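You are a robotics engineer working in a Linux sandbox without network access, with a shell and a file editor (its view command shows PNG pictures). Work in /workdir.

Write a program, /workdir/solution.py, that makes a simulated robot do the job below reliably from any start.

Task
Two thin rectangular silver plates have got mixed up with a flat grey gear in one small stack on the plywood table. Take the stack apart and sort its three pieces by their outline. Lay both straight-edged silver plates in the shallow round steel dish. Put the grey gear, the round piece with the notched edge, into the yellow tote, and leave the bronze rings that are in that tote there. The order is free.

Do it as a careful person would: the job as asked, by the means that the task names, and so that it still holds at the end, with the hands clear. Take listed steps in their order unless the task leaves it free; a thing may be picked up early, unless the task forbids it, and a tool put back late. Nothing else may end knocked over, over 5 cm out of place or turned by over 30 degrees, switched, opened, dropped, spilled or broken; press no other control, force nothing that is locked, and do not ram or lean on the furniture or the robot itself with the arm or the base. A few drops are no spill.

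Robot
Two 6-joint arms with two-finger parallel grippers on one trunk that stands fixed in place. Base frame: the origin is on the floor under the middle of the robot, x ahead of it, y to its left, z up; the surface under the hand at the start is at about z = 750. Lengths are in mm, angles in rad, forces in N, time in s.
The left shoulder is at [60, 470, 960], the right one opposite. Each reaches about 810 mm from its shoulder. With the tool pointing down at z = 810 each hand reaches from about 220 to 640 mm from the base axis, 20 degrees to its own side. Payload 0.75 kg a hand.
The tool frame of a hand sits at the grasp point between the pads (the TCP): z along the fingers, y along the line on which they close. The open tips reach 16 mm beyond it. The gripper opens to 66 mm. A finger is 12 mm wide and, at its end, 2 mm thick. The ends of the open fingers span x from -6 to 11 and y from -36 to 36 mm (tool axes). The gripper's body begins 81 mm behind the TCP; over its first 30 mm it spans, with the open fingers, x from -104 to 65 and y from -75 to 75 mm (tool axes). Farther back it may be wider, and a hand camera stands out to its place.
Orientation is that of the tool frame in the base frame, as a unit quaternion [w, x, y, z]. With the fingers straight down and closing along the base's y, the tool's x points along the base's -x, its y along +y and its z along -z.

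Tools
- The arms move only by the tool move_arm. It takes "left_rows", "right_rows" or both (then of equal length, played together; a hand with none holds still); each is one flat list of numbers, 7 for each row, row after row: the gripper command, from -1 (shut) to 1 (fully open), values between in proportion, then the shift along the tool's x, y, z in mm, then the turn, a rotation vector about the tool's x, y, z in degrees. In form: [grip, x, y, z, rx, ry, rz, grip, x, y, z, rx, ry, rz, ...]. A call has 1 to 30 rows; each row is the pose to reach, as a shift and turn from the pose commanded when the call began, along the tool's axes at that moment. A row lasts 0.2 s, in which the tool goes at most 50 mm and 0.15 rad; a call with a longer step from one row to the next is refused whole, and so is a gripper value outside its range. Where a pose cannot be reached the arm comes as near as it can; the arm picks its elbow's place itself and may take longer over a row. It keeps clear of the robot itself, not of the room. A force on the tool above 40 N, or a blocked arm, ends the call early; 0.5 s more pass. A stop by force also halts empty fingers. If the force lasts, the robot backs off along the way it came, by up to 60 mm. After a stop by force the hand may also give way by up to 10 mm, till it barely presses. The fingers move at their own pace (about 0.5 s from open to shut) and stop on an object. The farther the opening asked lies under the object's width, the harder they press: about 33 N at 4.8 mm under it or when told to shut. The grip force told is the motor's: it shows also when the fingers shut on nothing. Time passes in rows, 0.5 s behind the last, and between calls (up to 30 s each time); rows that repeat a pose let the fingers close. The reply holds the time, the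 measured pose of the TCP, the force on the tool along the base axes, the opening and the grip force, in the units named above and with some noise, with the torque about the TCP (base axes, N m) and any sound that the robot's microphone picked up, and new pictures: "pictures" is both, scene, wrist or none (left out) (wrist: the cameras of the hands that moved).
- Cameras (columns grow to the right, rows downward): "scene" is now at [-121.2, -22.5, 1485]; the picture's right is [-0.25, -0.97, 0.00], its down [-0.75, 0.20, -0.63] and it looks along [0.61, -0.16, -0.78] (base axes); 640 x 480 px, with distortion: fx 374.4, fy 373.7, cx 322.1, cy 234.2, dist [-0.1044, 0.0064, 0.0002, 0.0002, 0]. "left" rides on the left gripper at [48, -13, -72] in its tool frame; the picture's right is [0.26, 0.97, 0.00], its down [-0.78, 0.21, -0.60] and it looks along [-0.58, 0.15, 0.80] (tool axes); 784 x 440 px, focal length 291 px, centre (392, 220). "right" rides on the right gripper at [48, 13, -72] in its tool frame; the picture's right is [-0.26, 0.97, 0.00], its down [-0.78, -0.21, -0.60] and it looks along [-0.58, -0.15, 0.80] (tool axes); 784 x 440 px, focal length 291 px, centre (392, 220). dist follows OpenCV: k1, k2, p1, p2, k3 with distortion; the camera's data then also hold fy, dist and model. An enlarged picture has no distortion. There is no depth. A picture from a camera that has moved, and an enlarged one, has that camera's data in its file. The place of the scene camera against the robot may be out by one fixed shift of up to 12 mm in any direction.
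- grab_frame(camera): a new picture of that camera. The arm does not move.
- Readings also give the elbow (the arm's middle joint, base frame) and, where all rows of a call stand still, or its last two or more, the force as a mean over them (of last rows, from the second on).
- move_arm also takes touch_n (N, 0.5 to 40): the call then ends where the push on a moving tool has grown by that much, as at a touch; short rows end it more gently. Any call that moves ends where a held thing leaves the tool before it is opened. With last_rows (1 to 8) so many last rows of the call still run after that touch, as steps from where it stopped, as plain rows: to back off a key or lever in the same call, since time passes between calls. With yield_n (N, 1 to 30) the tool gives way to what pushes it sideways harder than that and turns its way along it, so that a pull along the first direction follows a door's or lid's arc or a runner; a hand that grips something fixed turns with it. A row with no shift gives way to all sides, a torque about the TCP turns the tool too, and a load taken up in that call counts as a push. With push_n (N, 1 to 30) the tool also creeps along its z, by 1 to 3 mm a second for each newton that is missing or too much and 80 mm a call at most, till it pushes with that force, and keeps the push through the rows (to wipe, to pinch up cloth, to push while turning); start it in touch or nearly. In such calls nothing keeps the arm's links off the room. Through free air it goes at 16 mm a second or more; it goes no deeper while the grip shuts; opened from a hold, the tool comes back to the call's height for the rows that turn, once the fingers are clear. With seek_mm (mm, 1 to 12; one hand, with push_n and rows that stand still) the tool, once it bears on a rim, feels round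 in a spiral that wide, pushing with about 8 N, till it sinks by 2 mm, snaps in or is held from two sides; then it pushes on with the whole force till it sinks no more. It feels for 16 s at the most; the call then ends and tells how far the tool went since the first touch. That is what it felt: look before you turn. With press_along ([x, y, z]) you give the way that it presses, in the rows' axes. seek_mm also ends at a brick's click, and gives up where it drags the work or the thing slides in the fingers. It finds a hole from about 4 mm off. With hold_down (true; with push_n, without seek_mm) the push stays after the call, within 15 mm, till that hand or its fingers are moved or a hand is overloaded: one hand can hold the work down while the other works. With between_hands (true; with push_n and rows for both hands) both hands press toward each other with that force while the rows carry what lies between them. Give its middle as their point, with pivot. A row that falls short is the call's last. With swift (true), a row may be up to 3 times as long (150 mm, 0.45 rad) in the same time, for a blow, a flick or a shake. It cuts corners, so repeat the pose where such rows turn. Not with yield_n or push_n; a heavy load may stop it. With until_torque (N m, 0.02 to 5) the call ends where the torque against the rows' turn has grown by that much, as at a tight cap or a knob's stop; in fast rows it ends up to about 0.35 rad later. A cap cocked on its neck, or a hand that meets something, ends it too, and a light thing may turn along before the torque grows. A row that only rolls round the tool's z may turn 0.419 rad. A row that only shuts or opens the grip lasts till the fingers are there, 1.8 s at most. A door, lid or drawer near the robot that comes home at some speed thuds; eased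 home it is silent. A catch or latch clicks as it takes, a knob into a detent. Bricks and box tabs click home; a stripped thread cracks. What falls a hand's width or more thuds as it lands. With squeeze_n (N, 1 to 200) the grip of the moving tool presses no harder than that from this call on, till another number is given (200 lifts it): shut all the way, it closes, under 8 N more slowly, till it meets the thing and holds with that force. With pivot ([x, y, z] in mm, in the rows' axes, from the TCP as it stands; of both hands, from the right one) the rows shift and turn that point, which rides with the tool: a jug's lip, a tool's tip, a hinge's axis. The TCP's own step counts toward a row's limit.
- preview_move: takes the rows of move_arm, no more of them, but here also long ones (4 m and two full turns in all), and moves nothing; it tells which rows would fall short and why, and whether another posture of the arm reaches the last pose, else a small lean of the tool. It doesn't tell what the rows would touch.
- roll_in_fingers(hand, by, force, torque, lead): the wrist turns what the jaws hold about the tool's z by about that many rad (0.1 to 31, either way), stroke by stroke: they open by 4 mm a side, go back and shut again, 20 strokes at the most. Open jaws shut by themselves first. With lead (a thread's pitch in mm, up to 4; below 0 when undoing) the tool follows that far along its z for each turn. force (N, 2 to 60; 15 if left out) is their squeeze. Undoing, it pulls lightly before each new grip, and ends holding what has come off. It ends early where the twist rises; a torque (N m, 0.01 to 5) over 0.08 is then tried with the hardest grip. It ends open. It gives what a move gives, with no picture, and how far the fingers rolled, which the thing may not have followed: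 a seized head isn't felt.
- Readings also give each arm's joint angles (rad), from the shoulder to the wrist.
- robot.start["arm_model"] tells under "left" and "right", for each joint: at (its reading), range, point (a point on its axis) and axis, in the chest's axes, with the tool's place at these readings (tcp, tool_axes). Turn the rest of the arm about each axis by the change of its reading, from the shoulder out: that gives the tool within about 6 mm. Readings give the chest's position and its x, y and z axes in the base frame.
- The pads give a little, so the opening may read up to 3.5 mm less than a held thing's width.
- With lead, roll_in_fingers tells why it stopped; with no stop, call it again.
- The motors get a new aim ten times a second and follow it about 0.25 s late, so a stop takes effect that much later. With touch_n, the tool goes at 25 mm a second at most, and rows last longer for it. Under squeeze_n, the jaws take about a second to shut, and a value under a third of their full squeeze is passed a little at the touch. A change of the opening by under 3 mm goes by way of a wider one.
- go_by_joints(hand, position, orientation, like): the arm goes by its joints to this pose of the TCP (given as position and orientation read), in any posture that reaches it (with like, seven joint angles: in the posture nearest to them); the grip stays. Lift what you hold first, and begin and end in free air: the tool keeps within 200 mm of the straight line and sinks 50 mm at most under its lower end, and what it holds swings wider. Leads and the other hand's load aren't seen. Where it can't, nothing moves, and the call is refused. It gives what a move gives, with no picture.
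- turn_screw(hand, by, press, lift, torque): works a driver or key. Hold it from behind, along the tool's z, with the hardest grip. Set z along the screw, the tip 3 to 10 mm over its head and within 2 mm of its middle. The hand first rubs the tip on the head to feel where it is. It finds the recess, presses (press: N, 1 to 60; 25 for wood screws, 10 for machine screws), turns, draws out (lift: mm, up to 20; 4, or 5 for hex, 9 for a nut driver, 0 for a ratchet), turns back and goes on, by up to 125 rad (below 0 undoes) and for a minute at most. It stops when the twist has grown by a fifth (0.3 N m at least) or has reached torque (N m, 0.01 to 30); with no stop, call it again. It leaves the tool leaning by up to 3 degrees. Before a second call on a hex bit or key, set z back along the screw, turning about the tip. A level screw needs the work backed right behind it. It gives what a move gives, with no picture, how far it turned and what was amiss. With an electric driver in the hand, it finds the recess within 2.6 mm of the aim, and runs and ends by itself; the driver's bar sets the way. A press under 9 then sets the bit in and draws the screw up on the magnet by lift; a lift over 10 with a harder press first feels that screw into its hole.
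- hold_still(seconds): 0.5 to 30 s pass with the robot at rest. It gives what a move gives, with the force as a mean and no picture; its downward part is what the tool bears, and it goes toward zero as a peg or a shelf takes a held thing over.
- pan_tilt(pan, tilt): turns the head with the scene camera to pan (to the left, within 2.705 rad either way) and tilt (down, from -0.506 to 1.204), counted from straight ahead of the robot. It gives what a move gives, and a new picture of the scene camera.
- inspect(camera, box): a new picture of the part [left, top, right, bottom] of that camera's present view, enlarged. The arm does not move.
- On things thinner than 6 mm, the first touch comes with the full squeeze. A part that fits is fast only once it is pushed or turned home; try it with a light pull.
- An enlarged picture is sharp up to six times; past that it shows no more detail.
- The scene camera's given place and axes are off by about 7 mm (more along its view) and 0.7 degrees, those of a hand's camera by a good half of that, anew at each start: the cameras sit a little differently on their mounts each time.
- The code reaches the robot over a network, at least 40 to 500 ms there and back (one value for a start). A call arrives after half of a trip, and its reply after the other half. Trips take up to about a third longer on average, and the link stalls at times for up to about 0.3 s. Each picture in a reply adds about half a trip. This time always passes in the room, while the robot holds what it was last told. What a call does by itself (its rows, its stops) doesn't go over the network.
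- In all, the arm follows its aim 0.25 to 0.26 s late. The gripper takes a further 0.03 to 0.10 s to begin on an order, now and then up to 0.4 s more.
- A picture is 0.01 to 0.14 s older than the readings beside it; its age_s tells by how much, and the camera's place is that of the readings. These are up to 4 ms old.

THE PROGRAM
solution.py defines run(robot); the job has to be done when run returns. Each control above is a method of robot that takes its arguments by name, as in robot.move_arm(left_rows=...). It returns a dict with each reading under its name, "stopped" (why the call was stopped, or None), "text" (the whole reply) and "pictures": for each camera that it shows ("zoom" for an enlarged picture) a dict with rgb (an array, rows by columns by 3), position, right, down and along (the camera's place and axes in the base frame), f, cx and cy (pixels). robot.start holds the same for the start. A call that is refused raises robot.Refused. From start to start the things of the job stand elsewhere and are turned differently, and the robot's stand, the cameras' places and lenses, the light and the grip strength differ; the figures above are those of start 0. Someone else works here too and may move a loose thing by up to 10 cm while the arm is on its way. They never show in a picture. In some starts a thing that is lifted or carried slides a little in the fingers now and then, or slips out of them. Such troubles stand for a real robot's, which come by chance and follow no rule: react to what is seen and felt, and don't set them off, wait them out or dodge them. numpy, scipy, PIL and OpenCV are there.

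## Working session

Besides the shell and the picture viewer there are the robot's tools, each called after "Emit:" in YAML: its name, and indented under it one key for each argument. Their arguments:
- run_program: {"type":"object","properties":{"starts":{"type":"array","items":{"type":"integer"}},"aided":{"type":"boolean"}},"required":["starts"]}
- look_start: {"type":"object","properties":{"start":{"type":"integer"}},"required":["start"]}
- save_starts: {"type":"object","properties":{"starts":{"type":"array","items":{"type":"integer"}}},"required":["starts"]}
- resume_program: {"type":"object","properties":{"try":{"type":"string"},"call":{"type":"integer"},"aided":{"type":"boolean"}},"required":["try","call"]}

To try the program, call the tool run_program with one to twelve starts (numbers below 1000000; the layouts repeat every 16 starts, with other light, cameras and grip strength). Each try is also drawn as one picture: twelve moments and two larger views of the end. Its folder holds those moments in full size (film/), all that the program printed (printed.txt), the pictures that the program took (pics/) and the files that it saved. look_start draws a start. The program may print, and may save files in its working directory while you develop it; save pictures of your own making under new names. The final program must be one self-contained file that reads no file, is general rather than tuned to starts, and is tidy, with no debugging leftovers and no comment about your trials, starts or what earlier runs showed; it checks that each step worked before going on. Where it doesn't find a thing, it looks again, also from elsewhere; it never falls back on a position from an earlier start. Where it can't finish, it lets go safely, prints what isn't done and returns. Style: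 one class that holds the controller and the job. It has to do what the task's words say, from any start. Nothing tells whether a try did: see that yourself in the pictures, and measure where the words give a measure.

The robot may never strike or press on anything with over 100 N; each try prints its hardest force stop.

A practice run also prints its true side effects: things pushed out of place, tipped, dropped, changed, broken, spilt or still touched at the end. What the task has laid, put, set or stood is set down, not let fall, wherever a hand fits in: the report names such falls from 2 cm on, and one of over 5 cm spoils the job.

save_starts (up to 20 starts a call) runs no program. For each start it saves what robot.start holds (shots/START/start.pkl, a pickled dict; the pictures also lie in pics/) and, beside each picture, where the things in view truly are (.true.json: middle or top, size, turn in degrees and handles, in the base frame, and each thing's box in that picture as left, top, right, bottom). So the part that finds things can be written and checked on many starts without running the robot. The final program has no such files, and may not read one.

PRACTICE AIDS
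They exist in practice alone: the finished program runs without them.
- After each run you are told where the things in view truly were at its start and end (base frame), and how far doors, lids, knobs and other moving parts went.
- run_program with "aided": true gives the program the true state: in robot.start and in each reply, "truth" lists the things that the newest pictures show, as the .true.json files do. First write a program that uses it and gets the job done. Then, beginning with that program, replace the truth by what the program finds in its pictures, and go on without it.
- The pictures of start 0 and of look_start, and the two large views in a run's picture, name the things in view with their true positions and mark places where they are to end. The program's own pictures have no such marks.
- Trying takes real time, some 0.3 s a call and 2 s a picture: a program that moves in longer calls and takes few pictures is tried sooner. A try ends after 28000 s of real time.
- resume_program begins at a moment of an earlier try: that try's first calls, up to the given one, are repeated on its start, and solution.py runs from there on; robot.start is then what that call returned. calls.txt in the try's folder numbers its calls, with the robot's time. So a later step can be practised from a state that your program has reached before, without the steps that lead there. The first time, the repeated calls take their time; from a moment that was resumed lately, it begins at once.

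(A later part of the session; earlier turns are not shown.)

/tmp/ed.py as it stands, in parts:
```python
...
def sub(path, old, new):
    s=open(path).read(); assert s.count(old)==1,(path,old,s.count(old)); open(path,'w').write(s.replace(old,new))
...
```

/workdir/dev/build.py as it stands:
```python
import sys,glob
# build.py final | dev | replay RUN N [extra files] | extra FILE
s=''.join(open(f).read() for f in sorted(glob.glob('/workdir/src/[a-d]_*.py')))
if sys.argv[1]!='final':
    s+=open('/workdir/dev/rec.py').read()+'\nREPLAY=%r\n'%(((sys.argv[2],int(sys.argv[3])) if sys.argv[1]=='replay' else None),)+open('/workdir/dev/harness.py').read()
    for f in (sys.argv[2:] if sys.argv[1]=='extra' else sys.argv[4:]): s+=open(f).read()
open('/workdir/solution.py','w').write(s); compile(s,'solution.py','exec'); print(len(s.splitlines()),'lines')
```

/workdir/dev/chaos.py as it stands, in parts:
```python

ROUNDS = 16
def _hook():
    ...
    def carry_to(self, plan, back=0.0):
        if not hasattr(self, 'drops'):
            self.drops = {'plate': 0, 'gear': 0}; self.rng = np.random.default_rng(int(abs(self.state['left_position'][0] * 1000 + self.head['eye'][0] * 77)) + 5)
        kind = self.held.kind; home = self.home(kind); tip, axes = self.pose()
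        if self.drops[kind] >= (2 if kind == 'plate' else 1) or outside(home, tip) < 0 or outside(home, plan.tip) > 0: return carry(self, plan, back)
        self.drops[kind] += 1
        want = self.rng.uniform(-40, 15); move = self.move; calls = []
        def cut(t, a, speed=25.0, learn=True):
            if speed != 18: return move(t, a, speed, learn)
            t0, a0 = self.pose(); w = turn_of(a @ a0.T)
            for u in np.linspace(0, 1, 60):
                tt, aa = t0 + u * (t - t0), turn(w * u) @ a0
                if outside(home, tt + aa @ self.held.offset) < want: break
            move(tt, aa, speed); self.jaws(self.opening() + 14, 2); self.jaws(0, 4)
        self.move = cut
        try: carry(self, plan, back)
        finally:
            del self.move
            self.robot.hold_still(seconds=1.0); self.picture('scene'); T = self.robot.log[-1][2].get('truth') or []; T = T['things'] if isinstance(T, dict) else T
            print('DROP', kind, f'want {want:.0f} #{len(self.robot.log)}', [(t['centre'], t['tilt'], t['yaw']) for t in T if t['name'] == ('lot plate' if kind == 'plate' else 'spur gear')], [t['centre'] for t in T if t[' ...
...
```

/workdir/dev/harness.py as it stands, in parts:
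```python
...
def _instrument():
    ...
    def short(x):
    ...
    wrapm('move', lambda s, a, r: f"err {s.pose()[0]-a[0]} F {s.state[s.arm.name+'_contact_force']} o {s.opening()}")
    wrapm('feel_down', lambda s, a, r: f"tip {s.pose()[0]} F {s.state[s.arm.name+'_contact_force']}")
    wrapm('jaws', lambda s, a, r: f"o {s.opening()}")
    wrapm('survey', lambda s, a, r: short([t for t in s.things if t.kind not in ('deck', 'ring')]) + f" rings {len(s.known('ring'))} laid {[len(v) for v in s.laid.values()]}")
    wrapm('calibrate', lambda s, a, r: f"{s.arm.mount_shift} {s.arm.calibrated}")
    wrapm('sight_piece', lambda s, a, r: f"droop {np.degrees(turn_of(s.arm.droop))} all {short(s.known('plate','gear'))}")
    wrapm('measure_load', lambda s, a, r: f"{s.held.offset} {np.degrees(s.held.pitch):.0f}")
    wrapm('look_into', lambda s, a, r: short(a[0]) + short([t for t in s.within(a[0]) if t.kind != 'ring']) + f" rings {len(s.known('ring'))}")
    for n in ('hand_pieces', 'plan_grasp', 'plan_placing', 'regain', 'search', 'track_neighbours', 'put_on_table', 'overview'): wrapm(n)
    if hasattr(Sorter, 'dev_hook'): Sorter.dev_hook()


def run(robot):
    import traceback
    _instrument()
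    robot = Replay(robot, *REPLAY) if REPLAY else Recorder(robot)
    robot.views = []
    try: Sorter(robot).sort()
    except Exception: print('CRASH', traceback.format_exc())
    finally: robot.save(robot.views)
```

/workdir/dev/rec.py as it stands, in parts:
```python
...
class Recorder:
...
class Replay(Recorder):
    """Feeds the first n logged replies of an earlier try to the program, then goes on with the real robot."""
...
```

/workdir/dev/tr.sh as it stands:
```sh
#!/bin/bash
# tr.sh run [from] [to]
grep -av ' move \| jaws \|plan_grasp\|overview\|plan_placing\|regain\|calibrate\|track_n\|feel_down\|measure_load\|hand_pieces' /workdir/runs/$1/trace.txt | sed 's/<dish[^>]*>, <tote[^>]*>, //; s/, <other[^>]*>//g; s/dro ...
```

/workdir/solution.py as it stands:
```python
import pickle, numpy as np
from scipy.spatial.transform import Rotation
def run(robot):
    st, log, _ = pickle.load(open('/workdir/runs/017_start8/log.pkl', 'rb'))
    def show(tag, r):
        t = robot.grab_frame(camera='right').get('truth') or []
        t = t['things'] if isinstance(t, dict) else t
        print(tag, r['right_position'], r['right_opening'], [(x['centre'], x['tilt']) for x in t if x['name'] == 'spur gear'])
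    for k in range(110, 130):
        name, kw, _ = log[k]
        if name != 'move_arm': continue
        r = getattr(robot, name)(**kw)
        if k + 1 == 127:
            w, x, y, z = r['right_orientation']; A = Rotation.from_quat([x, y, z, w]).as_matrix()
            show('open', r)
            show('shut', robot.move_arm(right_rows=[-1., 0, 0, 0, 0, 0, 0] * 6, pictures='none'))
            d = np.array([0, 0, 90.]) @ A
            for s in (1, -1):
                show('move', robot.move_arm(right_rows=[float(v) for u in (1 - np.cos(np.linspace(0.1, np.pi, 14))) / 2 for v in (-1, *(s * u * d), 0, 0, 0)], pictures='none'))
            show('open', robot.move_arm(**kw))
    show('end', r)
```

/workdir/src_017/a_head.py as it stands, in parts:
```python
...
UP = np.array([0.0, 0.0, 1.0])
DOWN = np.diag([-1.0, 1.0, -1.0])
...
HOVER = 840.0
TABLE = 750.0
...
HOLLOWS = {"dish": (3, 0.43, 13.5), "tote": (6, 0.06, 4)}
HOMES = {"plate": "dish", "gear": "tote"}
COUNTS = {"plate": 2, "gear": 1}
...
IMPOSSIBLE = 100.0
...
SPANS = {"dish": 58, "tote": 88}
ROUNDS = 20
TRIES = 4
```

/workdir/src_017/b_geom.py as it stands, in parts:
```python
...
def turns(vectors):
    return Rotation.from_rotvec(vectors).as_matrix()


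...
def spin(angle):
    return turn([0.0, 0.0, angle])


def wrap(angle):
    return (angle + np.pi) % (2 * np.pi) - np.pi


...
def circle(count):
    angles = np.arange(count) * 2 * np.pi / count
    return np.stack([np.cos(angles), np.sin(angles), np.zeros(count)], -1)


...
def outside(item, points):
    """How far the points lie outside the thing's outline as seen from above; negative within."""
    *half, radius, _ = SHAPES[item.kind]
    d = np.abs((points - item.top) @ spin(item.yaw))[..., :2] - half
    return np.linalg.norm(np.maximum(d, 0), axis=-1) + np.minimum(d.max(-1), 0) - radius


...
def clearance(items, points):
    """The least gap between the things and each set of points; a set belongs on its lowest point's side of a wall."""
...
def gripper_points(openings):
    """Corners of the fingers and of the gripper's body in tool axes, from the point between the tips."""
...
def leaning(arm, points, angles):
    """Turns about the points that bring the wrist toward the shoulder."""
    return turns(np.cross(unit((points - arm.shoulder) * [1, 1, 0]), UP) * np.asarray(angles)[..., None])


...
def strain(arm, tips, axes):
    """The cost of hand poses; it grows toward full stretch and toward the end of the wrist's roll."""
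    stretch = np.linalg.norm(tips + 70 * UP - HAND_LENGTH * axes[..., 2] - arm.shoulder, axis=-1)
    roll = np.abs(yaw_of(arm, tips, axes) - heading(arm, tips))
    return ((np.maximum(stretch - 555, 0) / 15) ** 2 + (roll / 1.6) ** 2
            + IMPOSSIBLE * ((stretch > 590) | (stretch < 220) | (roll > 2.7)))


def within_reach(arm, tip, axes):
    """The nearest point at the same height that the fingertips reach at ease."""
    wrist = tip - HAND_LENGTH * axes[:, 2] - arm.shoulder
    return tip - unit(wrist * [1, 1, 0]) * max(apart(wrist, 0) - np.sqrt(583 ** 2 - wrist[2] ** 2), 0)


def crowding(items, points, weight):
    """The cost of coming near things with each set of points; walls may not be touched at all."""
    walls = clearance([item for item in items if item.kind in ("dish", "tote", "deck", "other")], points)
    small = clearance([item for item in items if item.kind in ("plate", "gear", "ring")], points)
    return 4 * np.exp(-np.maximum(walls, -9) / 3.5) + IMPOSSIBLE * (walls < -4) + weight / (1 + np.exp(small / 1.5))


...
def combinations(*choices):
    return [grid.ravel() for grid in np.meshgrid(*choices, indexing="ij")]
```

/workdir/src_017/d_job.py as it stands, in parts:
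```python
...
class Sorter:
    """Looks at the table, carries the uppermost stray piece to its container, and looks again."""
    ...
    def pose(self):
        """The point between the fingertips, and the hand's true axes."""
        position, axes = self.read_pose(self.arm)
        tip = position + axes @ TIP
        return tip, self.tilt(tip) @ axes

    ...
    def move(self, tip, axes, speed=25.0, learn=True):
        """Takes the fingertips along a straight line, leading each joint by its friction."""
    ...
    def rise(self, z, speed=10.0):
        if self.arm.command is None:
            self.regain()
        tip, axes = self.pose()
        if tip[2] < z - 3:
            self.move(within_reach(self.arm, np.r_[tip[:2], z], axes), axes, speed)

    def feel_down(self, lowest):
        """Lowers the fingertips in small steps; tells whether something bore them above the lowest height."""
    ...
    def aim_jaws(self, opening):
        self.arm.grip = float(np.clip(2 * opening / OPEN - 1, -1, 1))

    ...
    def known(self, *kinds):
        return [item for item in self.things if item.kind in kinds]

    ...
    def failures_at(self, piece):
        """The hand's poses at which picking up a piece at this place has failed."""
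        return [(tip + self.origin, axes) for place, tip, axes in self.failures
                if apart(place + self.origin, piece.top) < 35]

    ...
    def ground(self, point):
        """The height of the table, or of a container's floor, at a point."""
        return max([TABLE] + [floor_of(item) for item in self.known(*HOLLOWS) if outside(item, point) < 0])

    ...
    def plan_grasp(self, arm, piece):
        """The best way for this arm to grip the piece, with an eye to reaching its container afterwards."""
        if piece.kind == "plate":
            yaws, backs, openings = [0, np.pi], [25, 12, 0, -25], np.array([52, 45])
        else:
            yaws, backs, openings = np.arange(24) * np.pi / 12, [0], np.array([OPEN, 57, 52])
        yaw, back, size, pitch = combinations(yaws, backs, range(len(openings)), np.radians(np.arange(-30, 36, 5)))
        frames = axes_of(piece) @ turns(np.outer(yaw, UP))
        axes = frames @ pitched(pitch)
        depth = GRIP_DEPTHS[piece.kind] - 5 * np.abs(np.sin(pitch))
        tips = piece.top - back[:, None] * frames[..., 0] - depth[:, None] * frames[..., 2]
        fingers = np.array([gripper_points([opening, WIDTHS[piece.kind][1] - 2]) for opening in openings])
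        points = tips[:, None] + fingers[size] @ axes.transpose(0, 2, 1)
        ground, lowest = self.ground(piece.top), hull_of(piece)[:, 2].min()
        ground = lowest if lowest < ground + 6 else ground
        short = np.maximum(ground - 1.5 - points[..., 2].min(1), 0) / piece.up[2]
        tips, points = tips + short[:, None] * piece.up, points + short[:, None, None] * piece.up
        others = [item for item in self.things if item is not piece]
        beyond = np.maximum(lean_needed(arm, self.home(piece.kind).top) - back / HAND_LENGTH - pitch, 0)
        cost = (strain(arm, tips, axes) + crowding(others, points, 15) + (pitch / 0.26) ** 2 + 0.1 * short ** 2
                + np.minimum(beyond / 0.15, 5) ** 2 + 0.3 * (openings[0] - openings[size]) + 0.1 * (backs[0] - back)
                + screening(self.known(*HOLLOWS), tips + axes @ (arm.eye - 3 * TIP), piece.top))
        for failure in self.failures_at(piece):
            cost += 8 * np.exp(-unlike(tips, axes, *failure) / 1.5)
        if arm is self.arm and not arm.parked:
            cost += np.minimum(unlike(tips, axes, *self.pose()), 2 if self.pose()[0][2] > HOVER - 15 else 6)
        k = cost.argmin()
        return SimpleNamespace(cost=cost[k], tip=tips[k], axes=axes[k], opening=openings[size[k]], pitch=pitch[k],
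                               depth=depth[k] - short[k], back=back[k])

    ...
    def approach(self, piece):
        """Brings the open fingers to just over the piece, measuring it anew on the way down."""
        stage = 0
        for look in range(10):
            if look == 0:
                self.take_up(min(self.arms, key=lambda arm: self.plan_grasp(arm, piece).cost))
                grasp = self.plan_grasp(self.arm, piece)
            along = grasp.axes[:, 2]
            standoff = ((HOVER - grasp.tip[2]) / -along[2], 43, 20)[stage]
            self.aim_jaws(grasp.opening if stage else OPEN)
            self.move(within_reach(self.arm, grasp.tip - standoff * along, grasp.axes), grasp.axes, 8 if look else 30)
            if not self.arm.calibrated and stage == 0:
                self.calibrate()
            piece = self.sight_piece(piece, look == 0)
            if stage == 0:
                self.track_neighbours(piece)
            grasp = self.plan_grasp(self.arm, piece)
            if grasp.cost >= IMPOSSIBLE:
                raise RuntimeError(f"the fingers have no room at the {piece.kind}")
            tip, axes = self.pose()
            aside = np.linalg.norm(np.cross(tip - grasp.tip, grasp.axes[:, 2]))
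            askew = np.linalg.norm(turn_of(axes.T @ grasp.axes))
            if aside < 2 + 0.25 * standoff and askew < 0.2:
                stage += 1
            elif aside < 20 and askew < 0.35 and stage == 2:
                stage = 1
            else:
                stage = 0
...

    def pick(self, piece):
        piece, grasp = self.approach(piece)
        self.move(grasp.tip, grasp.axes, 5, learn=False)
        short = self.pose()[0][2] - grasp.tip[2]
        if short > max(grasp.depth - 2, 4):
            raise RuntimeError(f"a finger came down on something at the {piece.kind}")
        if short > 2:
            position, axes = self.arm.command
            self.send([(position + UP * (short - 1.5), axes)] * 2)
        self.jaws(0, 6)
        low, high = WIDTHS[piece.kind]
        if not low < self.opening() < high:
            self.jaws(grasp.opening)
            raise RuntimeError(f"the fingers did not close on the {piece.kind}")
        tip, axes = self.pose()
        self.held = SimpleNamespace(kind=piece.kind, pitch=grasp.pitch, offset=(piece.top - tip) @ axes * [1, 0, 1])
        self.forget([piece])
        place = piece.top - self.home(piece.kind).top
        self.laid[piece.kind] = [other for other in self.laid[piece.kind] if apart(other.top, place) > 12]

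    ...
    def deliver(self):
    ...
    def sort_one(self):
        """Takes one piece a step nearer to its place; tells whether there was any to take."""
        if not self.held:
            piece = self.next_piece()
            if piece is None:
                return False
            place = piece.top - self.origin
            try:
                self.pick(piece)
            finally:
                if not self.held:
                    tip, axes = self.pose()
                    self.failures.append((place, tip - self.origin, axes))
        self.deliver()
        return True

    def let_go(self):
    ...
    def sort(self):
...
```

```bash
cd /workdir; cat /tmp/ed.py | head -12; cat > /tmp/e1.py <<'E'
exec(open('/tmp/ed.py').read().split("sub(A,")[0])
sub(A, '''HOMES = {''', '''WALLS = ("dish", "tote", "deck", "other")
HOMES = {''')
sub(B, '''+ IMPOSSIBLE * ((stretch > 590)''', '''+ 2 * IMPOSSIBLE * ((stretch > 590)''')
sub(B, '''if item.kind in ("dish", "tote", "deck", "other")], points)
    small = clearance([item for item in items if item.kind in ("plate", "gear", "ring")], points)''',
'''if item.kind in WALLS], points)
    small = clearance([item for item in items if item.kind not in WALLS], points)''')
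sub(D, '[25, 12, 0, -25]', '[25, 12, 0]')
sub(D, '''depth=depth[k] - short[k], back=back[k])''', '''depth=depth[k] - short[k], room=clearance(self.known(*WALLS), points[k]))''')
sub(D, '''        """Brings the open fingers to just over the piece, measuring it anew on the way down."""''',
'''        """Brings the open fingers to just over the piece, measuring it anew on the way down.

        Returns the piece and the grasp, which is None if the piece has to be drawn away from a wall first.
        """''')
sub(D, '''            if grasp.cost >= IMPOSSIBLE:
                raise RuntimeError(f"the fingers have no room at the {piece.kind}")
''', '''            if self.ground(piece.top) == TABLE and grasp.room < (6 if self.failures_at(piece) else 0):
                return piece, None
            if grasp.cost >= IMPOSSIBLE:
                raise RuntimeError(f"the fingers have no room at the {piece.kind}")
''')
sub(D, '''    def pick(self, piece):
        piece, grasp = self.approach(piece)
''', '''    def slide_clear(self, piece):
        """Draws a piece away from what crowds it, under the shut fingertips."""
        arm, others, ways = self.arm, [item for item in self.things if item is not piece], circle(24)
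        way = ways[np.min([outside(item, piece.top + SLIDE * ways) for item in others], 0).argmax()]
        shift, yaw, lean, away = combinations([0, 8], np.arange(12) * np.pi / 6, *[np.radians([0, 10, 20, 30])] * 2)
        spots = piece.top + np.outer(shift, way)
        axes = turns(np.outer(away, np.cross(UP, way))) @ leaning(arm, spots, lean) @ turns(np.outer(yaw, UP)) @ DOWN
        fingers = spots[:, None] + gripper_points([0]) @ axes.transpose(0, 2, 1)
        cost = (np.maximum(strain(arm, spots, axes), strain(arm, spots + SLIDE * way, axes)) + 0.1 * shift
                + crowding(others, fingers, 3) + (lean ** 2 + away ** 2) / 0.3 ** 2)
        if cost.min() >= IMPOSSIBLE:
            raise RuntimeError(f"the fingers have no room at the {piece.kind}")
        spot, axes = spots[cost.argmin()], axes[cost.argmin()]
        self.rise(HOVER - 5)
        self.aim_jaws(0)
        self.move(within_reach(arm, spot - (HOVER - spot[2]) * axes[:, 2], axes), axes)
        self.move(spot - 4 * axes[:, 2], axes, 6, learn=False)
        if not self.feel_down(spot[2] - 10) or self.pose()[0][2] > spot[2] + 8:
            raise RuntimeError(f"the fingertips did not come to rest on the {piece.kind}")
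        self.move(self.pose()[0] + SLIDE * way - 4 * UP, axes, 4, learn=False)

    def pick(self, piece):
        """Grips the piece, or makes room for gripping it next time."""
        piece, grasp = self.approach(piece)
        if grasp is None:
            return self.slide_clear(piece)
''')
sub(D, '''                    self.failures.append((place, tip - self.origin, axes))
        self.deliver()
''', '''                    self.failures.append((place, tip - self.origin, axes))
        if self.held:
            self.deliver()
''')
sub(A, 'ROUNDS = 20', 'SLIDE = 42.0\nROUNDS = 20')
E
python3 /tmp/e1.py
python3 - <<'E'
p='/workdir/dev/harness.py'; s=open(p).read()
s=s.replace("""    robot = Replay(robot, *REPLAY) if REPLAY else Recorder(robot)
    robot.views = []
    try: Sorter(robot).sort()
""","""    now = dict(robot.start)
    robot = Replay(robot, *REPLAY) if REPLAY else Recorder(robot)
    robot.views = []
    try:
        sorter = Sorter(robot)
        if REPLAY and REPLAY[1] == 0: sorter.state.update(now)
        sorter.sort()
""").replace("'put_on_table', 'overview')","'put_on_table', 'overview', 'slide_clear')")
open(p,'w').write(s)
E
python3 dev/build.py replay 018_start124 0; sed -n '114,123p' runs/018_start124/calls.txt
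```

```text
import re
def sub(path, old, new):
    s=open(path).read(); assert s.count(old)==1,(path,old,s.count(old)); open(path,'w').write(s.replace(old,new))
A,B,C,D=['/workdir/src/'+n for n in ('a_head.py','b_geom.py','c_vis.py','d_job.py')]
sub(A,'''SURE = {"plate": 0.68, "gear": 0.35}
FULL = {"plate": 1.0, "gear": 0.72}
''','''SURE = {"plate": 0.68, "gear": 0.45}
''')
sub(B,'(stretch > 592)','(stretch > 590)')
sub(B,'np.sqrt(590 ** 2','np.sqrt(583 ** 2')
sub(C,'''    return pieces

1424 lines
114 187.9 s go_by_joints
115 189.9 s move_arm
116 194.7 s move_arm
117 195.7 s pan_tilt
118 195.8 s inspect
119 196.9 s inspect
120 197.6 s inspect
121 198.5 s inspect
122 198.9 s inspect
123 205.9 s move_arm
```

Emit:
resume_program:
  try: "018_start124"
  call: 116

```text
start 124: the program ran to its end; ended at 325 s after 76 calls; force stops 0; side effects: none; picture: runs/025_start124/film.png
truly, at the start (base frame, mm): lot plate middle [340.0, 50.0, 769.0], turned 0.0 degrees; steel parts dish middle [516.0, 142.0, 771.0], turned 82.0 degrees; spur gear middle [340.0, 50.0, 761.0], turned 0.0 degrees; odd parts tote middle [452.0, -123.0, 775.0], turned -17.0 degrees; lot plate middle [340.0, 50.0, 752.0], turned 0.0 degrees; bronze bush middle [419.0, -113.0, 760.0], turned -40.0 degrees; bronze bush middle [407.0, -170.0, 760.0], turned 3.0 degrees; bronze bush middle [439.0, -59.0, 760.0], turned 7.0 degrees; bronze bush middle [486.0, -133.0, 760.0], turned -23.0 degrees; bronze bush middle [470.0, -186.0, 760.0], turned -30.0 degrees; bronze bush middle [497.0, -79.0, 760.0], turned -32.0 degrees; coil bobbin middle [600.0, 280.0, 768.0], turned 0.0 degrees
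truly, at the end (base frame, mm): lot plate middle [495.0, 132.0, 766.0], turned -74.0 degrees; steel parts dish middle [516.0, 142.0, 771.0], turned 82.0 degrees; spur gear middle [465.0, -96.0, 760.0], turned -4.0 degrees; odd parts tote middle [452.0, -123.0, 775.0], turned -17.0 degrees; lot plate middle [537.0, 148.0, 766.0], turned -76.0 degrees; bronze bush middle [407.0, -170.0, 760.0], turned 3.0 degrees; bronze bush middle [470.0, -186.0, 760.0], turned -30.0 degrees
Done: all three pieces are sorted.
```

```bash
cd /workdir; grep -av 'overview\|hand_pieces\|calibrate' runs/025_start124/trace.txt | sed 's/<dish[^>]*>, <tote[^>]*>, //; s/, <other[^>]*>//g; s/droop.* all.*//; s/  */ /g' | cut -c1-210 | head -60
```

```text
 195.5 #1 regain [] -> None 
 197.0 #2 move [[ 250. 423. 1035.2], A, 35] -> None err [-0.6 -0.3 1.7] F [-7.0, 0.9, -8.5] o 65.9
 197.8 #3 regain [] -> None 
 199.6 #4 move [[ 250. -423. 1035.2], A, 35] -> None err [-0. -0.4 1.9] F [-0.7, -1.8, 5.2] o 66.1
 200.6 #10 survey [] -> None [<plate [507.6 133.6 771.5] y103 t0 s1.00>, <gear [480.3 -97.2 762. ] y0 t0 s1.00>, <plate [435.2 93.9 764. ] y102 t0 s1.00>] rings 6 laid [0, 0]
 200.6 #10 plan_grasp [left, <plate [435.2 93.9 764. ] y102 t0 s1.00>] -> <plan c6.7 [440.4 69.4 754.5] y102 t0 opening=45.00 pitch=0.00 room=2.52> 
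 200.6 #10 plan_grasp [right, <plate [435.2 93.9 764. ] y102 t0 s1.00>] -> <plan c33.2 [440.4 69.4 757.4] y102 t35 opening=52.00 pitch=0.61 room=-0.46> 
 200.6 #10 plan_grasp [left, <plate [435.2 93.9 764. ] y102 t0 s1.00>] -> <plan c6.7 [440.4 69.4 754.5] y102 t0 opening=45.00 pitch=0.00 room=2.52> 
 210.0 #11 move [[440.4 69.4 840. ], A, 30] -> None err [-0.1 -1.2 -2. ] F [-16.3, 18.0, -1.7] o 65.9
 210.0 #13 sight_piece [<plate [435.2 93.9 764. ] y102 t0 s1.00>, True] -> <plate [427.1 86.5 753.5] y102 t0 s0.93> 
 210.0 #14 track_neighbours [<plate [427.1 86.5 753.5] y102 t0 s0.93>] -> None 
 210.0 #14 plan_grasp [left, <plate [427.1 86.5 753.5] y102 t0 s0.93>] -> <plan c14.8 [432.2 62.1 747.5] y102 t5 opening=45.00 pitch=0.09 room=-1.49> 
 220.6 #16 move [[414.1 79. 838.7], A] -> None err [ 0.9 0.8 -2.2] F [14.8, -18.4, -3.6] o 0.1
 224.9 #17 move [[426.5 86.2 757.5], A, 6] -> None err [-0.6 1.3 -0.3] F [1.0, -3.5, 4.9] o 0.1
 226.9 #19 feel_down [743.5] -> True tip [426.5 87.6 756.5] F [-6.9, 8.3, 10.1]
 230.2 #20 move [[390.1 66.6 752.5], A, 4] -> None err [ 1.1 -0.9 4.2] F [11.0, -15.8, -4.5] o 0.1
 230.2 #20 slide_clear [<plate [427.1 86.5 753.5] y102 t0 s0.93>] -> None 
 233.8 #21 move [[391.2 65.6 850. ], A, 10.0] -> None err [-2. 0. 0.] F [0.6, 0.3, -8.8] o 0.1
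 238.6 #22 move [[ 250. 423. 1035.2], A, 35] -> None err [-1.9 1.2 6.2] F [2.2, -2.2, -7.4] o 65.8
 239.7 #28 survey [] -> None [<plate [507.6 133.6 771.5] y103 t0 s1.00>, <gear [480.4 -97.3 762. ] y0 t0 s1.00>, <plate [402.5 74.2 764. ] y102 t0 s1.00>] rings 6 laid [0, 0]
 239.7 #28 plan_grasp [left, <plate [402.5 74.2 764. ] y102 t0 s1.00>] -> <plan c0.6 [397.2 98.6 754.5] y-78 t0 opening=52.00 pitch=0.00 room=7.50> 
 239.7 #28 plan_grasp [right, <plate [402.5 74.2 764. ] y102 t0 s1.00>] -> <plan c29.0 [407.9 49.8 756.6] y102 t25 opening=52.00 pitch=0.44 room=16.71> 
 239.7 #28 plan_grasp [left, <plate [386.4 65.5 764. ] y102 t0 s1.00>] -> <plan c0.6 [381.1 89.9 754.5] y-78 t0 opening=52.00 pitch=0.00 room=7.50> 
 248.5 #29 move [[381.1 89.9 840. ], A, 30] -> None err [-0.7 -0.2 -1.6] F [-11.0, 14.3, -0.4] o 65.8
 248.5 #30 sight_piece [<plate [386.4 65.5 764. ] y102 t0 s1.00>, True] -> <plate [395.4 65.5 753.7] y102 t0 s1.00> 
 248.5 #31 track_neighbours [<plate [395.4 65.5 753.7] y102 t0 s1.00>] -> None 
 248.5 #31 plan_grasp [left, <plate [395.4 65.5 753.7] y102 t0 s1.00>] -> <plan c6.4 [390.3 89.9 747.2] y-78 t0 opening=52.00 pitch=0.00 room=0.24> 
 251.4 #32 move [[395.4 65.5 840. ], A] -> None err [ 0.1 1.9 -0.6] F [-10.8, 12.0, 1.3] o 0.0
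 255.4 #33 move [[395.4 65.5 757.7], A, 6] -> None err [ 0. -0.2 -0.6] F [2.4, -2.1, 5.5] o 0.0
 257.3 #35 feel_down [743.7] -> True tip [395.4 65.4 755. ] F [-2.1, 2.0, 9.6]
 261.1 #36 move [[353.4 65.4 751. ], A, 4] -> None err [ 3.1 -0.9 4.6] F [12.9, -13.8, -1.9] o 0.0
 261.1 #36 slide_clear [<plate [395.4 65.5 753.7] y102 t0 s1.00>] -> None 
 264.2 #37 move [[356.6 64.5 850. ], A, 10.0] -> None err [-2.1 -1.2 -2.5] F [-0.1, 0.1, -8.3] o 0.0
 268.6 #38 move [[ 250. 423. 1035.2], A, 35] -> None err [-3. -0.7 5. ] F [2.9, -3.1, -7.5] o 66.2
 269.7 #44 survey [] -> None [<plate [507.6 133.6 771.5] y103 t0 s1.00>, <gear [480.4 -97.2 762. ] y0 t0 s1.00>, <plate [366.4 73.6 764. ] y103 t0 s1.00>] rings 6 laid [0, 0]
 269.7 #44 plan_grasp [left, <plate [366.4 73.6 764. ] y103 t0 s1.00>] -> <plan c0.1 [360.9 97.9 754.5] y-77 t0 opening=52.00 pitch=0.00 room=30.00> 
 269.7 #44 plan_grasp [right, <plate [366.4 73.6 764. ] y103 t0 s1.00>] -> <plan c27.1 [371.9 49.2 756.2] y103 t20 opening=52.00 pitch=0.35 room=23.66> 
 269.7 #44 plan_grasp [left, <plate [352. 63.9 764. ] y103 t0 s1.00>] -> <plan c0.1 [346.5 88.3 754.5] y-77 t0 opening=52.00 pitch=0.00 room=30.00> 
 278.5 #45 move [[346.5 88.3 840. ], A, 30] -> None err [1. 1.2 0.3] F [-8.2, 14.0, 0.3] o 66.2
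 278.5 #46 sight_piece [<plate [352. 63.9 764. ] y103 t0 s1.00>, True] -> <plate [358.8 64.3 753.8] y102 t0 s1.00> 
 278.5 #46 track_neighbours [<plate [358.8 64.3 753.8] y102 t0 s1.00>] -> None 
 278.5 #46 plan_grasp [left, <plate [358.8 64.3 753.8] y102 t0 s1.00>] -> <plan c2.4 [353.6 88.7 747.3] y-78 t0 opening=52.00 pitch=0.00 room=27.14> 
 281.7 #47 move [[353.6 88.7 790.3], A, 8] -> None err [ 1.7 1.3 -1.2] F [2.2, -2.9, 5.3] o 51.9
 281.7 #48 sight_piece [<plate [358.8 64.3 753.8] y102 t0 s1.00>, False] -> <plate [358. 62.8 753.3] y102 t0 s1.00> 
 281.7 #48 plan_grasp [left, <plate [358. 62.8 753.3] y102 t0 s1.00>] -> <plan c2.3 [352.8 87.3 746.8] y-78 t0 opening=52.00 pitch=0.00 room=27.03> 
 283.8 #49 move [[352.8 87.3 766.8], A, 8] -> None err [-0.7 0.4 -0.4] F [1.4, -2.8, 5.7] o 51.9
 283.8 #50 sight_piece [<plate [358. 62.8 753.3] y102 t0 s1.00>, False] -> <plate [357.4 61.6 753.8] y102 t0 s1.00> 
 283.8 #50 plan_grasp [left, <plate [357.4 61.6 753.8] y102 t0 s1.00>] -> <plan c2.1 [352.3 86.1 747.3] y-78 t0 opening=52.00 pitch=0.00 room=26.86> 
 286.0 #51 move [[352.3 86.1 747.3], A, 5] -> None err [ 0.3 -1.2 3.2] F [-8.1, 11.4, 9.3] o 52.3
 288.9 #53 jaws [0, 6] -> None o 34.7
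 291.9 #54 move [[352.9 83.5 780.8], A, 5] -> None err [-0.9 2.2 -5.4] F [-1.0, 0.5, -8.8] o 34.7
 291.9 #55 measure_load [] -> None [-24.1 0.3 -3.6] -0
 291.9 #55 plan_placing [<dish [514.6 129.6 792. ] y-2 t0 s0.85>] -> <plan c5.0 [530.4 155.7 767. ] y-77 t6 room=3.17> 
 295.1 #56 move [[352. 85.7 811.5], A, 6] -> None err [ 0.2 0.6 -0.5] F [-1.2, 0.3, -9.5] o 34.7
 298.9 #57 move [[530.4 155.7 811.5], A, 18] -> None err [-0.1 1.3 1.6] F [-17.7, 11.9, 1.3] o 34.7
 298.9 #58 measure_load [] -> None [-25.5 0.1 -1.9] 4
 298.9 #59 look_into [<dish [514.6 129.6 792. ] y-2 t0 s0.85>] -> 4.5 <dish [515.4 134. 792. ] y-0 t0 s0.85>[<plate [493. 124.5 771.5] y104 t0 s1.00>] rings 6
 298.9 #59 plan_placing [<dish [515.4 134. 792. ] y-0 t0 s0.85>] -> <plan c2.1 [530. 161.4 764.7] y-76 t4 room=3.38> 
 302.2 #60 move [[530. 161.4 786.7], A, 6] -> None err [0.9 0.2 1. ] F [-18.6, 12.2, 1.2] o 34.7
 302.2 #61 look_into [<dish [515.4 134. 792. ] y-0 t0 s0.85>] -> 0.2 <dish [515.3 134.2 792. ] y-0 t0 s0.85>[<plate [492.9 124.8 771.5] y104 t0 s1.00>] rings 6
```

```bash
cd /workdir; python3 - <<'E'
s=open('/workdir/dev/chaos.py').read()
s=s.replace("want = self.rng.uniform(-40, 15)","want = self.rng.uniform(16, 34) if kind == 'plate' else self.rng.uniform(26, 38)")
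s=s.replace("            move(tt, aa, speed); self.jaws","""            if kind == 'plate':
                g = np.array([outside(home, tt + aa @ self.held.offset + d) for d in np.eye(3)[:2]]) - outside(home, tt + aa @ self.held.offset)
                now = np.arctan2(-aa[0, 1], aa[1, 1]); w = wrap(2 * (np.arctan2(g[1], g[0]) + np.pi / 2 + self.rng.normal(0, 0.2) - now)) / 2
                c = tt + aa @ self.held.offset; ab = spin(w) @ aa; tb = c - ab @ self.held.offset
                if strain(self.arm, tb, ab) < IMPOSSIBLE: tt, aa = tb, ab
            move(tt, aa, speed); self.jaws""")
s=s.replace("ROUNDS = 16","ROUNDS = 20")
open('/workdir/dev/chaos2.py','w').write(s)
E
python3 dev/build.py extra dev/chaos2.py
```

```text
1456 lines
```

Emit:
run_program:
  starts: [0,3,4,5,9,11,13,15]
  aided: true

```text
start 0: the program ran to its end; ended at 611 s after 339 calls; force stops 0; side effects: none; picture: runs/026_start0/film.png
truly, at the start (base frame, mm): lot plate middle [290.0, -50.0, 769.0], turned 0.0 degrees; steel parts dish middle [430.0, 30.0, 771.0], turned 0.0 degrees; spur gear middle [290.0, -50.0, 761.0], turned 0.0 degrees; odd parts tote middle [498.0, -182.0, 775.0], turned -147.0 degrees; lot plate middle [290.0, -50.0, 752.0], turned 0.0 degrees; bronze bush middle [468.0, -201.0, 760.0], turned -152.0 degrees; bronze bush middle [438.0, -156.0, 760.0], turned -160.0 degrees; bronze bush middle [503.0, -245.0, 760.0], turned -162.0 degrees; bronze bush middle [490.0, -117.0, 760.0], turned -127.0 degrees; bronze bush middle [527.0, -163.0, 760.0], turned -170.0 degrees; bronze bush middle [555.0, -213.0, 760.0], turned -123.0 degrees; coil bobbin middle [550.0, 180.0, 768.0], turned 0.0 degrees
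truly, at the end (base frame, mm): lot plate middle [409.0, 19.0, 766.0], turned -62.0 degrees; steel parts dish middle [430.0, 30.0, 771.0], turned 0.0 degrees; spur gear middle [515.0, -199.0, 760.0], turned 44.0 degrees; odd parts tote middle [500.0, -181.0, 775.0], turned -147.0 degrees; lot plate middle [450.0, 43.0, 766.0], turned -61.0 degrees; bronze bush middle [504.0, -244.0, 760.0], turned -162.0 degrees; bronze bush middle [470.0, -201.0, 760.0], turned -153.0 degrees; bronze bush middle [440.0, -155.0, 760.0], turned -160.0 degrees
Done: all three pieces are sorted.

start 3: the program ran to its end; ended at 1025 s after 447 calls; force stops 0; side effects: none; picture: runs/026_start3/film.png
truly, at the start (base frame, mm): lot plate middle [290.0, 50.0, 769.0], turned 0.0 degrees; steel parts dish middle [353.0, 234.0, 771.0], turned -40.0 degrees; spur gear middle [290.0, 50.0, 761.0], turned 0.0 degrees; odd parts tote middle [560.0, -20.0, 775.0], turned 144.0 degrees; lot plate middle [290.0, 50.0, 752.0], turned 0.0 degrees; coil bobbin middle [550.0, 280.0, 768.0], turned 0.0 degrees; bronze bush middle [503.0, -47.0, 760.0], turned 129.0 degrees; bronze bush middle [563.0, 45.0, 760.0], turned 131.0 degrees; bronze bush middle [531.0, 1.0, 760.0], turned 139.0 degrees; bronze bush middle [551.0, -84.0, 760.0], turned 168.0 degrees; bronze bush middle [618.0, 10.0, 760.0], turned 164.0 degrees; bronze bush middle [588.0, -40.0, 760.0], turned 121.0 degrees
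truly, at the end (base frame, mm): lot plate middle [368.0, 233.0, 766.0], turned -34.0 degrees; steel parts dish middle [353.0, 234.0, 771.0], turned -40.0 degrees; spur gear middle [556.0, -35.0, 760.0], turned -105.0 degrees; odd parts tote middle [560.0, -20.0, 775.0], turned 144.0 degrees; lot plate middle [348.0, 249.0, 771.0], turned 90.0 degrees; coil bobbin middle [550.0, 280.0, 768.0], turned 0.0 degrees
Not done: 1 plate not seen laid in the dish

start 4: the program ran to its end; ended at 412 s after 230 calls; force stops 0; side effects: none; picture: runs/026_start4/film.png
truly, at the start (base frame, mm): lot plate middle [290.0, 50.0, 769.0], turned 0.0 degrees; steel parts dish middle [382.0, 265.0, 771.0], turned -169.0 degrees; spur gear middle [290.0, 50.0, 761.0], turned 0.0 degrees; odd parts tote middle [370.0, -117.0, 775.0], turned -163.0 degrees; lot plate middle [290.0, 50.0, 752.0], turned 0.0 degrees; bronze bush middle [320.0, -75.0, 760.0], turned -176.0 degrees; bronze bush middle [336.0, -127.0, 760.0], turned -168.0 degrees; coil bobbin middle [550.0, 280.0, 768.0], turned 0.0 degrees; bronze bush middle [380.0, -53.0, 760.0], turned -143.0 degrees; bronze bush middle [403.0, -107.0, 760.0], turned 175.0 degrees; bronze bush middle [357.0, -178.0, 760.0], turned -178.0 degrees; bronze bush middle [416.0, -162.0, 760.0], turned -139.0 degrees
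truly, at the end (base frame, mm): lot plate middle [391.0, 282.0, 766.0], turned -20.0 degrees; steel parts dish middle [382.0, 266.0, 771.0], turned -169.0 degrees; spur gear middle [366.0, -95.0, 760.0], turned -81.0 degrees; odd parts tote middle [370.0, -118.0, 775.0], turned -163.0 degrees; lot plate middle [374.0, 237.0, 766.0], turned -11.0 degrees; bronze bush middle [358.0, -180.0, 760.0], turned -178.0 degrees; bronze bush middle [336.0, -129.0, 760.0], turned -168.0 degrees; bronze bush middle [417.0, -164.0, 760.0], turned -139.0 degrees; coil bobbin middle [550.0, 280.0, 768.0], turned 0.0 degrees
Done: all three pieces are sorted.

start 5: the program ran to its end; ended at 457 s after 243 calls; force stops 0; side effects: none; picture: runs/026_start5/film.png
truly, at the start (base frame, mm): lot plate middle [290.0, 50.0, 769.0], turned 0.0 degrees; steel parts dish middle [460.0, 137.0, 771.0], turned -105.0 degrees; spur gear middle [290.0, 50.0, 761.0], turned 0.0 degrees; odd parts tote middle [566.0, -89.0, 775.0], turned -54.0 degrees; lot plate middle [290.0, 50.0, 752.0], turned 0.0 degrees; bronze bush middle [502.0, -100.0, 760.0], turned -34.0 degrees; bronze bush middle [542.0, -150.0, 760.0], turned -67.0 degrees; bronze bush middle [545.0, -61.0, 760.0], turned -77.0 degrees; bronze bush middle [587.0, -118.0, 760.0], turned -60.0 degrees; coil bobbin middle [550.0, 280.0, 768.0], turned 0.0 degrees; bronze bush middle [594.0, -31.0, 760.0], turned -30.0 degrees; bronze bush middle [628.0, -81.0, 760.0], turned -69.0 degrees
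truly, at the end (base frame, mm): lot plate middle [433.0, 121.0, 766.0], turned -55.0 degrees; steel parts dish middle [458.0, 136.0, 771.0], turned -107.0 degrees; spur gear middle [585.0, -76.0, 760.0], turned 10.0 degrees; odd parts tote middle [566.0, -89.0, 775.0], turned -54.0 degrees; lot plate middle [469.0, 148.0, 766.0], turned -58.0 degrees; coil bobbin middle [550.0, 280.0, 768.0], turned 0.0 degrees
Done: all three pieces are sorted.

start 9: the program ran to its end; ended at 331 s after 196 calls; force stops 0; side effects: none; picture: runs/026_start9/film.png
truly, at the start (base frame, mm): lot plate middle [290.0, 100.0, 769.0], turned 0.0 degrees; steel parts dish middle [574.0, 156.0, 771.0], turned -133.0 degrees; spur gear middle [290.0, 100.0, 761.0], turned 0.0 degrees; odd parts tote middle [446.0, -87.0, 775.0], turned 78.0 degrees; lot plate middle [290.0, 100.0, 752.0], turned 0.0 degrees; bronze bush middle [384.0, -105.0, 760.0], turned 102.0 degrees; bronze bush middle [399.0, -46.0, 760.0], turned 63.0 degrees; bronze bush middle [439.0, -121.0, 760.0], turned 55.0 degrees; bronze bush middle [454.0, -52.0, 760.0], turned 72.0 degrees; coil bobbin middle [550.0, 330.0, 768.0], turned 0.0 degrees; bronze bush middle [497.0, -128.0, 760.0], turned 98.0 degrees; bronze bush middle [507.0, -64.0, 760.0], turned 65.0 degrees
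truly, at the end (base frame, mm): lot plate middle [571.0, 136.0, 766.0], turned 171.0 degrees; steel parts dish middle [574.0, 156.0, 771.0], turned -133.0 degrees; spur gear middle [468.0, -91.0, 760.0], turned 68.0 degrees; odd parts tote middle [447.0, -87.0, 775.0], turned 77.0 degrees; lot plate middle [579.0, 178.0, 766.0], turned 170.0 degrees; coil bobbin middle [550.0, 330.0, 768.0], turned 0.0 degrees
Done: all three pieces are sorted.

start 11: the program ran to its end; ended at 364 s after 217 calls; force stops 0; side effects: none; picture: runs/026_start11/film.png
truly, at the start (base frame, mm): lot plate middle [290.0, 0.0, 769.0], turned 0.0 degrees; steel parts dish middle [393.0, 171.0, 771.0], turned 58.0 degrees; spur gear middle [290.0, 0.0, 761.0], turned 0.0 degrees; odd parts tote middle [402.0, -192.0, 775.0], turned 98.0 degrees; lot plate middle [290.0, 0.0, 752.0], turned 0.0 degrees; bronze bush middle [344.0, -169.0, 760.0], turned 83.0 degrees; bronze bush middle [398.0, -157.0, 760.0], turned 92.0 degrees; bronze bush middle [349.0, -230.0, 760.0], turned 121.0 degrees; bronze bush middle [452.0, -150.0, 760.0], turned 84.0 degrees; bronze bush middle [407.0, -226.0, 760.0], turned 75.0 degrees; bronze bush middle [463.0, -213.0, 760.0], turned 118.0 degrees; coil bobbin middle [550.0, 230.0, 768.0], turned 0.0 degrees
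truly, at the end (base frame, mm): lot plate middle [420.0, 219.0, 766.0], turned -66.0 degrees; steel parts dish middle [444.0, 230.0, 771.0], turned 59.0 degrees; spur gear middle [433.0, -184.0, 760.0], turned -3.0 degrees; odd parts tote middle [403.0, -192.0, 775.0], turned 97.0 degrees; lot plate middle [462.0, 239.0, 766.0], turned -64.0 degrees; bronze bush middle [350.0, -230.0, 760.0], turned 121.0 degrees; bronze bush middle [407.0, -226.0, 760.0], turned 75.0 degrees; bronze bush middle [344.0, -169.0, 760.0], turned 82.0 degrees; bronze bush middle [464.0, -213.0, 760.0], turned 118.0 degrees; bronze bush middle [398.0, -157.0, 760.0], turned 92.0 degrees
Done: all three pieces are sorted.

start 13: the program ran to its end; ended at 619 s after 340 calls; force stops 0; side effects: none; picture: runs/026_start13/film.png
truly, at the start (base frame, mm): lot plate middle [290.0, -50.0, 769.0], turned 0.0 degrees; steel parts dish middle [371.0, 108.0, 771.0], turned 90.0 degrees; spur gear middle [290.0, -50.0, 761.0], turned 0.0 degrees; odd parts tote middle [519.0, -139.0, 775.0], turned 110.0 degrees; lot plate middle [290.0, -50.0, 752.0], turned 0.0 degrees; coil bobbin middle [550.0, 180.0, 768.0], turned 0.0 degrees; bronze bush middle [457.0, -129.0, 760.0], turned 95.0 degrees; bronze bush middle [507.0, -106.0, 760.0], turned 104.0 degrees; bronze bush middle [559.0, -87.0, 760.0], turned 97.0 degrees; bronze bush middle [476.0, -187.0, 760.0], turned 134.0 degrees; bronze bush middle [531.0, -172.0, 760.0], turned 87.0 degrees; bronze bush middle [584.0, -147.0, 760.0], turned 130.0 degrees
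truly, at the end (base frame, mm): lot plate middle [389.0, 120.0, 766.0], turned -58.0 degrees; steel parts dish middle [371.0, 108.0, 771.0], turned 90.0 degrees; spur gear middle [500.0, -146.0, 760.0], turned -45.0 degrees; odd parts tote middle [519.0, -139.0, 775.0], turned 110.0 degrees; lot plate middle [352.0, 96.0, 766.0], turned -59.0 degrees; bronze bush middle [476.0, -187.0, 760.0], turned 134.0 degrees
Done: all three pieces are sorted.

start 15: the program ran to its end; ended at 575 s after 307 calls; force stops 0; side effects: spur gear was let fall 4 cm into its place; picture: runs/026_start15/film.png
truly, at the start (base frame, mm): lot plate middle [340.0, 50.0, 769.0], turned 0.0 degrees; steel parts dish middle [474.0, 257.0, 771.0], turned -78.0 degrees; spur gear middle [340.0, 50.0, 761.0], turned 0.0 degrees; odd parts tote middle [589.0, -147.0, 775.0], turned -84.0 degrees; lot plate middle [340.0, 50.0, 752.0], turned 0.0 degrees; bronze bush middle [528.0, -124.0, 760.0], turned -64.0 degrees; bronze bush middle [538.0, -187.0, 760.0], turned -98.0 degrees; bronze bush middle [586.0, -112.0, 760.0], turned -107.0 degrees; bronze bush middle [592.0, -182.0, 760.0], turned -90.0 degrees; bronze bush middle [643.0, -111.0, 760.0], turned -61.0 degrees; bronze bush middle [647.0, -172.0, 760.0], turned -99.0 degrees
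truly, at the end (base frame, mm): lot plate middle [478.0, 278.0, 766.0], turned -12.0 degrees; steel parts dish middle [474.0, 257.0, 771.0], turned -79.0 degrees; spur gear middle [471.0, -77.0, 772.0], turned 68.0 degrees; odd parts tote middle [589.0, -147.0, 775.0], turned -85.0 degrees; lot plate middle [469.0, 232.0, 766.0], turned -10.0 degrees
Not done: 1 gear not seen laid in the tote
```

```bash
cd /workdir; for r in 0 3 11 13 15; do echo == $r; W=175 dev/tr.sh 026_start$r | grep -a -i 'Trying\|Done\|drop\|slide_clear\|search\|put_on' ; done; for r in 4 5 9; do echo == $r; W=120 dev/tr.sh 026_start$r | grep -a -i 'Trying\|slide_clear\|search\|put_on' | grep -av slipped ; done
```

```text
== 0
Trying again: the plate slipped out of the fingers
Trying again: the plate slipped out of the fingers
DROP plate want 31 #65 [([337.0, -17.0, 752.0], 0, -48.0), ([290.0, -50.0, 752.0], 0, 0.0)] [[430.0, 30.0, 771.0]]
Trying again: the plate slipped out of the fingers
DROP gear want 34 #91 [([376.0, -112.0, 756.0], 0, 15.0)] [[498.0, -182.0, 775.0]]
Trying again: the gear slipped out of the fingers
DROP plate want 34 #154 [([338.0, -16.0, 752.0], 0, -47.0), ([332.0, -16.0, 757.0], 0, -60.0)] [[430.0, 30.0, 771.0]]
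Trying again: the plate slipped out of the fingers
 313.1 #176 slide_clear [<plate [332.8 -14.7 762.1] y121 t0 s0.71>] -> None 
Trying again: a finger came down on something at the plate
 374.1 #208 slide_clear [<plate [336.6 -14.3 757.7] y134 t0 s1.00>] -> None 
 468.8 #262 slide_clear [<plate [302.3 -34.9 755.5] y131 t0 s1.00>] -> None 
Trying again: the plate slipped out of the fingers
Trying again: the plate is not where it was
Done: all three pieces are sorted.
== 3
DROP plate want 32 #27 [([321.0, 133.0, 752.0], 0, -21.0), ([290.0, 50.0, 752.0], 0, 0.0)] [[353.0, 234.0, 771.0]]
Trying again: the plate slipped out of the fingers
 89.6 #46 slide_clear [<plate [321.9 131.2 753.7] y157 t0 s1.00>] -> None 
 129.3 #63 slide_clear [<plate [283.4 133.4 752.6] y158 t0 s1.00>] -> None 
 168.6 #81 slide_clear [<plate [258.1 159.4 752.8] y159 t0 s0.99>] -> None 
DROP gear want 27 #108 [([411.0, -28.0, 756.0], 180, -148.0)] [[560.0, -20.0, 775.0]]
Trying again: the gear slipped out of the fingers
DROP plate want 22 #137 [([284.0, 131.0, 752.0], 0, -21.0), ([327.0, 150.0, 755.0], 8, -15.0)] [[353.0, 234.0, 771.0]]
Trying again: the plate slipped out of the fingers
 329.1 #158 slide_clear [<plate [327.1 150. 758.6] y164 t7 s0.79>] -> None 
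Trying again: the plate slipped out of the fingers
 429.6 #200 slide_clear [<plate [286. 131.3 752.2] y158 t0 s1.00>] -> None 
 575.7 #272 search [[plate]] -> None 
 657.2 #311 search [[plate]] -> None 
Trying again: the plate is not where it was
 695.3 #328 search [[plate]] -> None 
Trying again: the plate is not where it was
 741.1 #346 search [[plate]] -> None 
Trying again: the plate is not where it was
 780.2 #363 search [[plate]] -> None 
Trying again: the plate is not where it was
1019.9 #446 search [[plate]] -> None 
Not done: 1 plate not seen laid in the dish
== 11
DROP plate want 25 #27 [([287.0, 89.0, 752.0], 180, -84.0), ([290.0, 1.0, 752.0], 0, 0.0)] [[393.0, 171.0, 771.0]]
Trying again: the plate slipped out of the fingers
DROP gear want 34 #55 [([355.0, -91.0, 756.0], 0, -11.0)] [[402.0, -192.0, 775.0]]
Trying again: the gear slipped out of the fingers
DROP plate want 23 #84 [([287.0, 89.0, 752.0], 180, -84.0), ([366.0, 91.0, 752.0], 180, -16.0)] [[393.0, 171.0, 771.0]]
Trying again: the plate slipped out of the fingers
Done: all three pieces are sorted.
== 13
DROP plate want 20 #27 [([321.0, 8.0, 752.0], 180, -30.0), ([290.0, -49.0, 752.0], 0, 0.0)] [[371.0, 108.0, 771.0]]
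Trying again: the plate slipped out of the fingers
DROP gear want 36 #52 [([289.0, -60.0, 761.0], 0, -1.0)] [[519.0, -139.0, 775.0]]
Trying again: the gear slipped out of the fingers
DROP plate want 16 #111 [([321.0, 8.0, 752.0], 180, -30.0), ([321.0, 35.0, 756.0], 12, -28.0)] [[371.0, 108.0, 771.0]]
Trying again: the plate slipped out of the fingers
 231.5 #134 slide_clear [<plate [327.6 30.1 764.7] y151 t14 s0.92>] -> None 
 265.8 #152 slide_clear [<plate [290.6 35.1 761.4] y150 t15 s0.93>] -> None 
 298.9 #169 slide_clear [<plate [263.5 57.3 759.2] y151 t13 s1.00>] -> None 
 332.9 #186 slide_clear [<plate [262.3 59.6 756.1] y151 t8 s0.99>] -> None 
 370.4 #206 slide_clear [<plate [296.8 0. 758.7] y150 t8 s1.00>] -> None 
Trying again: the plate slipped out of the fingers
Trying again: a finger came down on something at the plate
 551.3 #300 slide_clear [<plate [279.3 -13.7 749.2] y149 t0 s1.00>] -> None 
Done: all three pieces are sorted.
== 15
DROP plate want 32 #27 [([421.0, 170.0, 752.0], 0, -32.0), ([340.0, 50.0, 752.0], 0, 0.0)] [[474.0, 257.0, 771.0]]
Trying again: the plate slipped out of the fingers
 69.8 #45 slide_clear [<plate [422.5 169.4 751.2] y146 t0 s1.00>] -> None 
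 98.7 #62 slide_clear [<plate [406.6 138.1 751.9] y148 t0 s1.00>] -> None 
DROP plate want 33 #88 [([443.0, 156.0, 752.0], 0, -12.0), ([340.0, 50.0, 752.0], 0, 0.0)] [[474.0, 257.0, 771.0]]
Trying again: the plate slipped out of the fingers
DROP gear want 36 #118 [([471.0, -77.0, 772.0], 90, 68.0)] [[589.0, -147.0, 775.0]]
Trying again: the gear slipped out of the fingers
 276.8 #178 slide_clear [<plate [446.6 156.9 752.3] y166 t0 s1.00>] -> None 
 570.8 #306 search [[gear]] -> None 
Not done: 1 gear not seen laid in the tote
== 4
 307.1 #173 slide_clear [<plate [360.7 189. 749.5] y156 t0 s1.00>] -> None 
 341.3 #189 slide_clear [<plate [344.8 149.9 751.5] y155 t0 s1.00>] -> None 
== 5
 345.7 #185 slide_clear [<plate [377. 118.7 753.2] y119 t0 s0.97>] -> None 
 381.2 #202 slide_clear [<plate [343.2 109.2 751.8] y119 t0 s1.00>] -> None 
== 9
```

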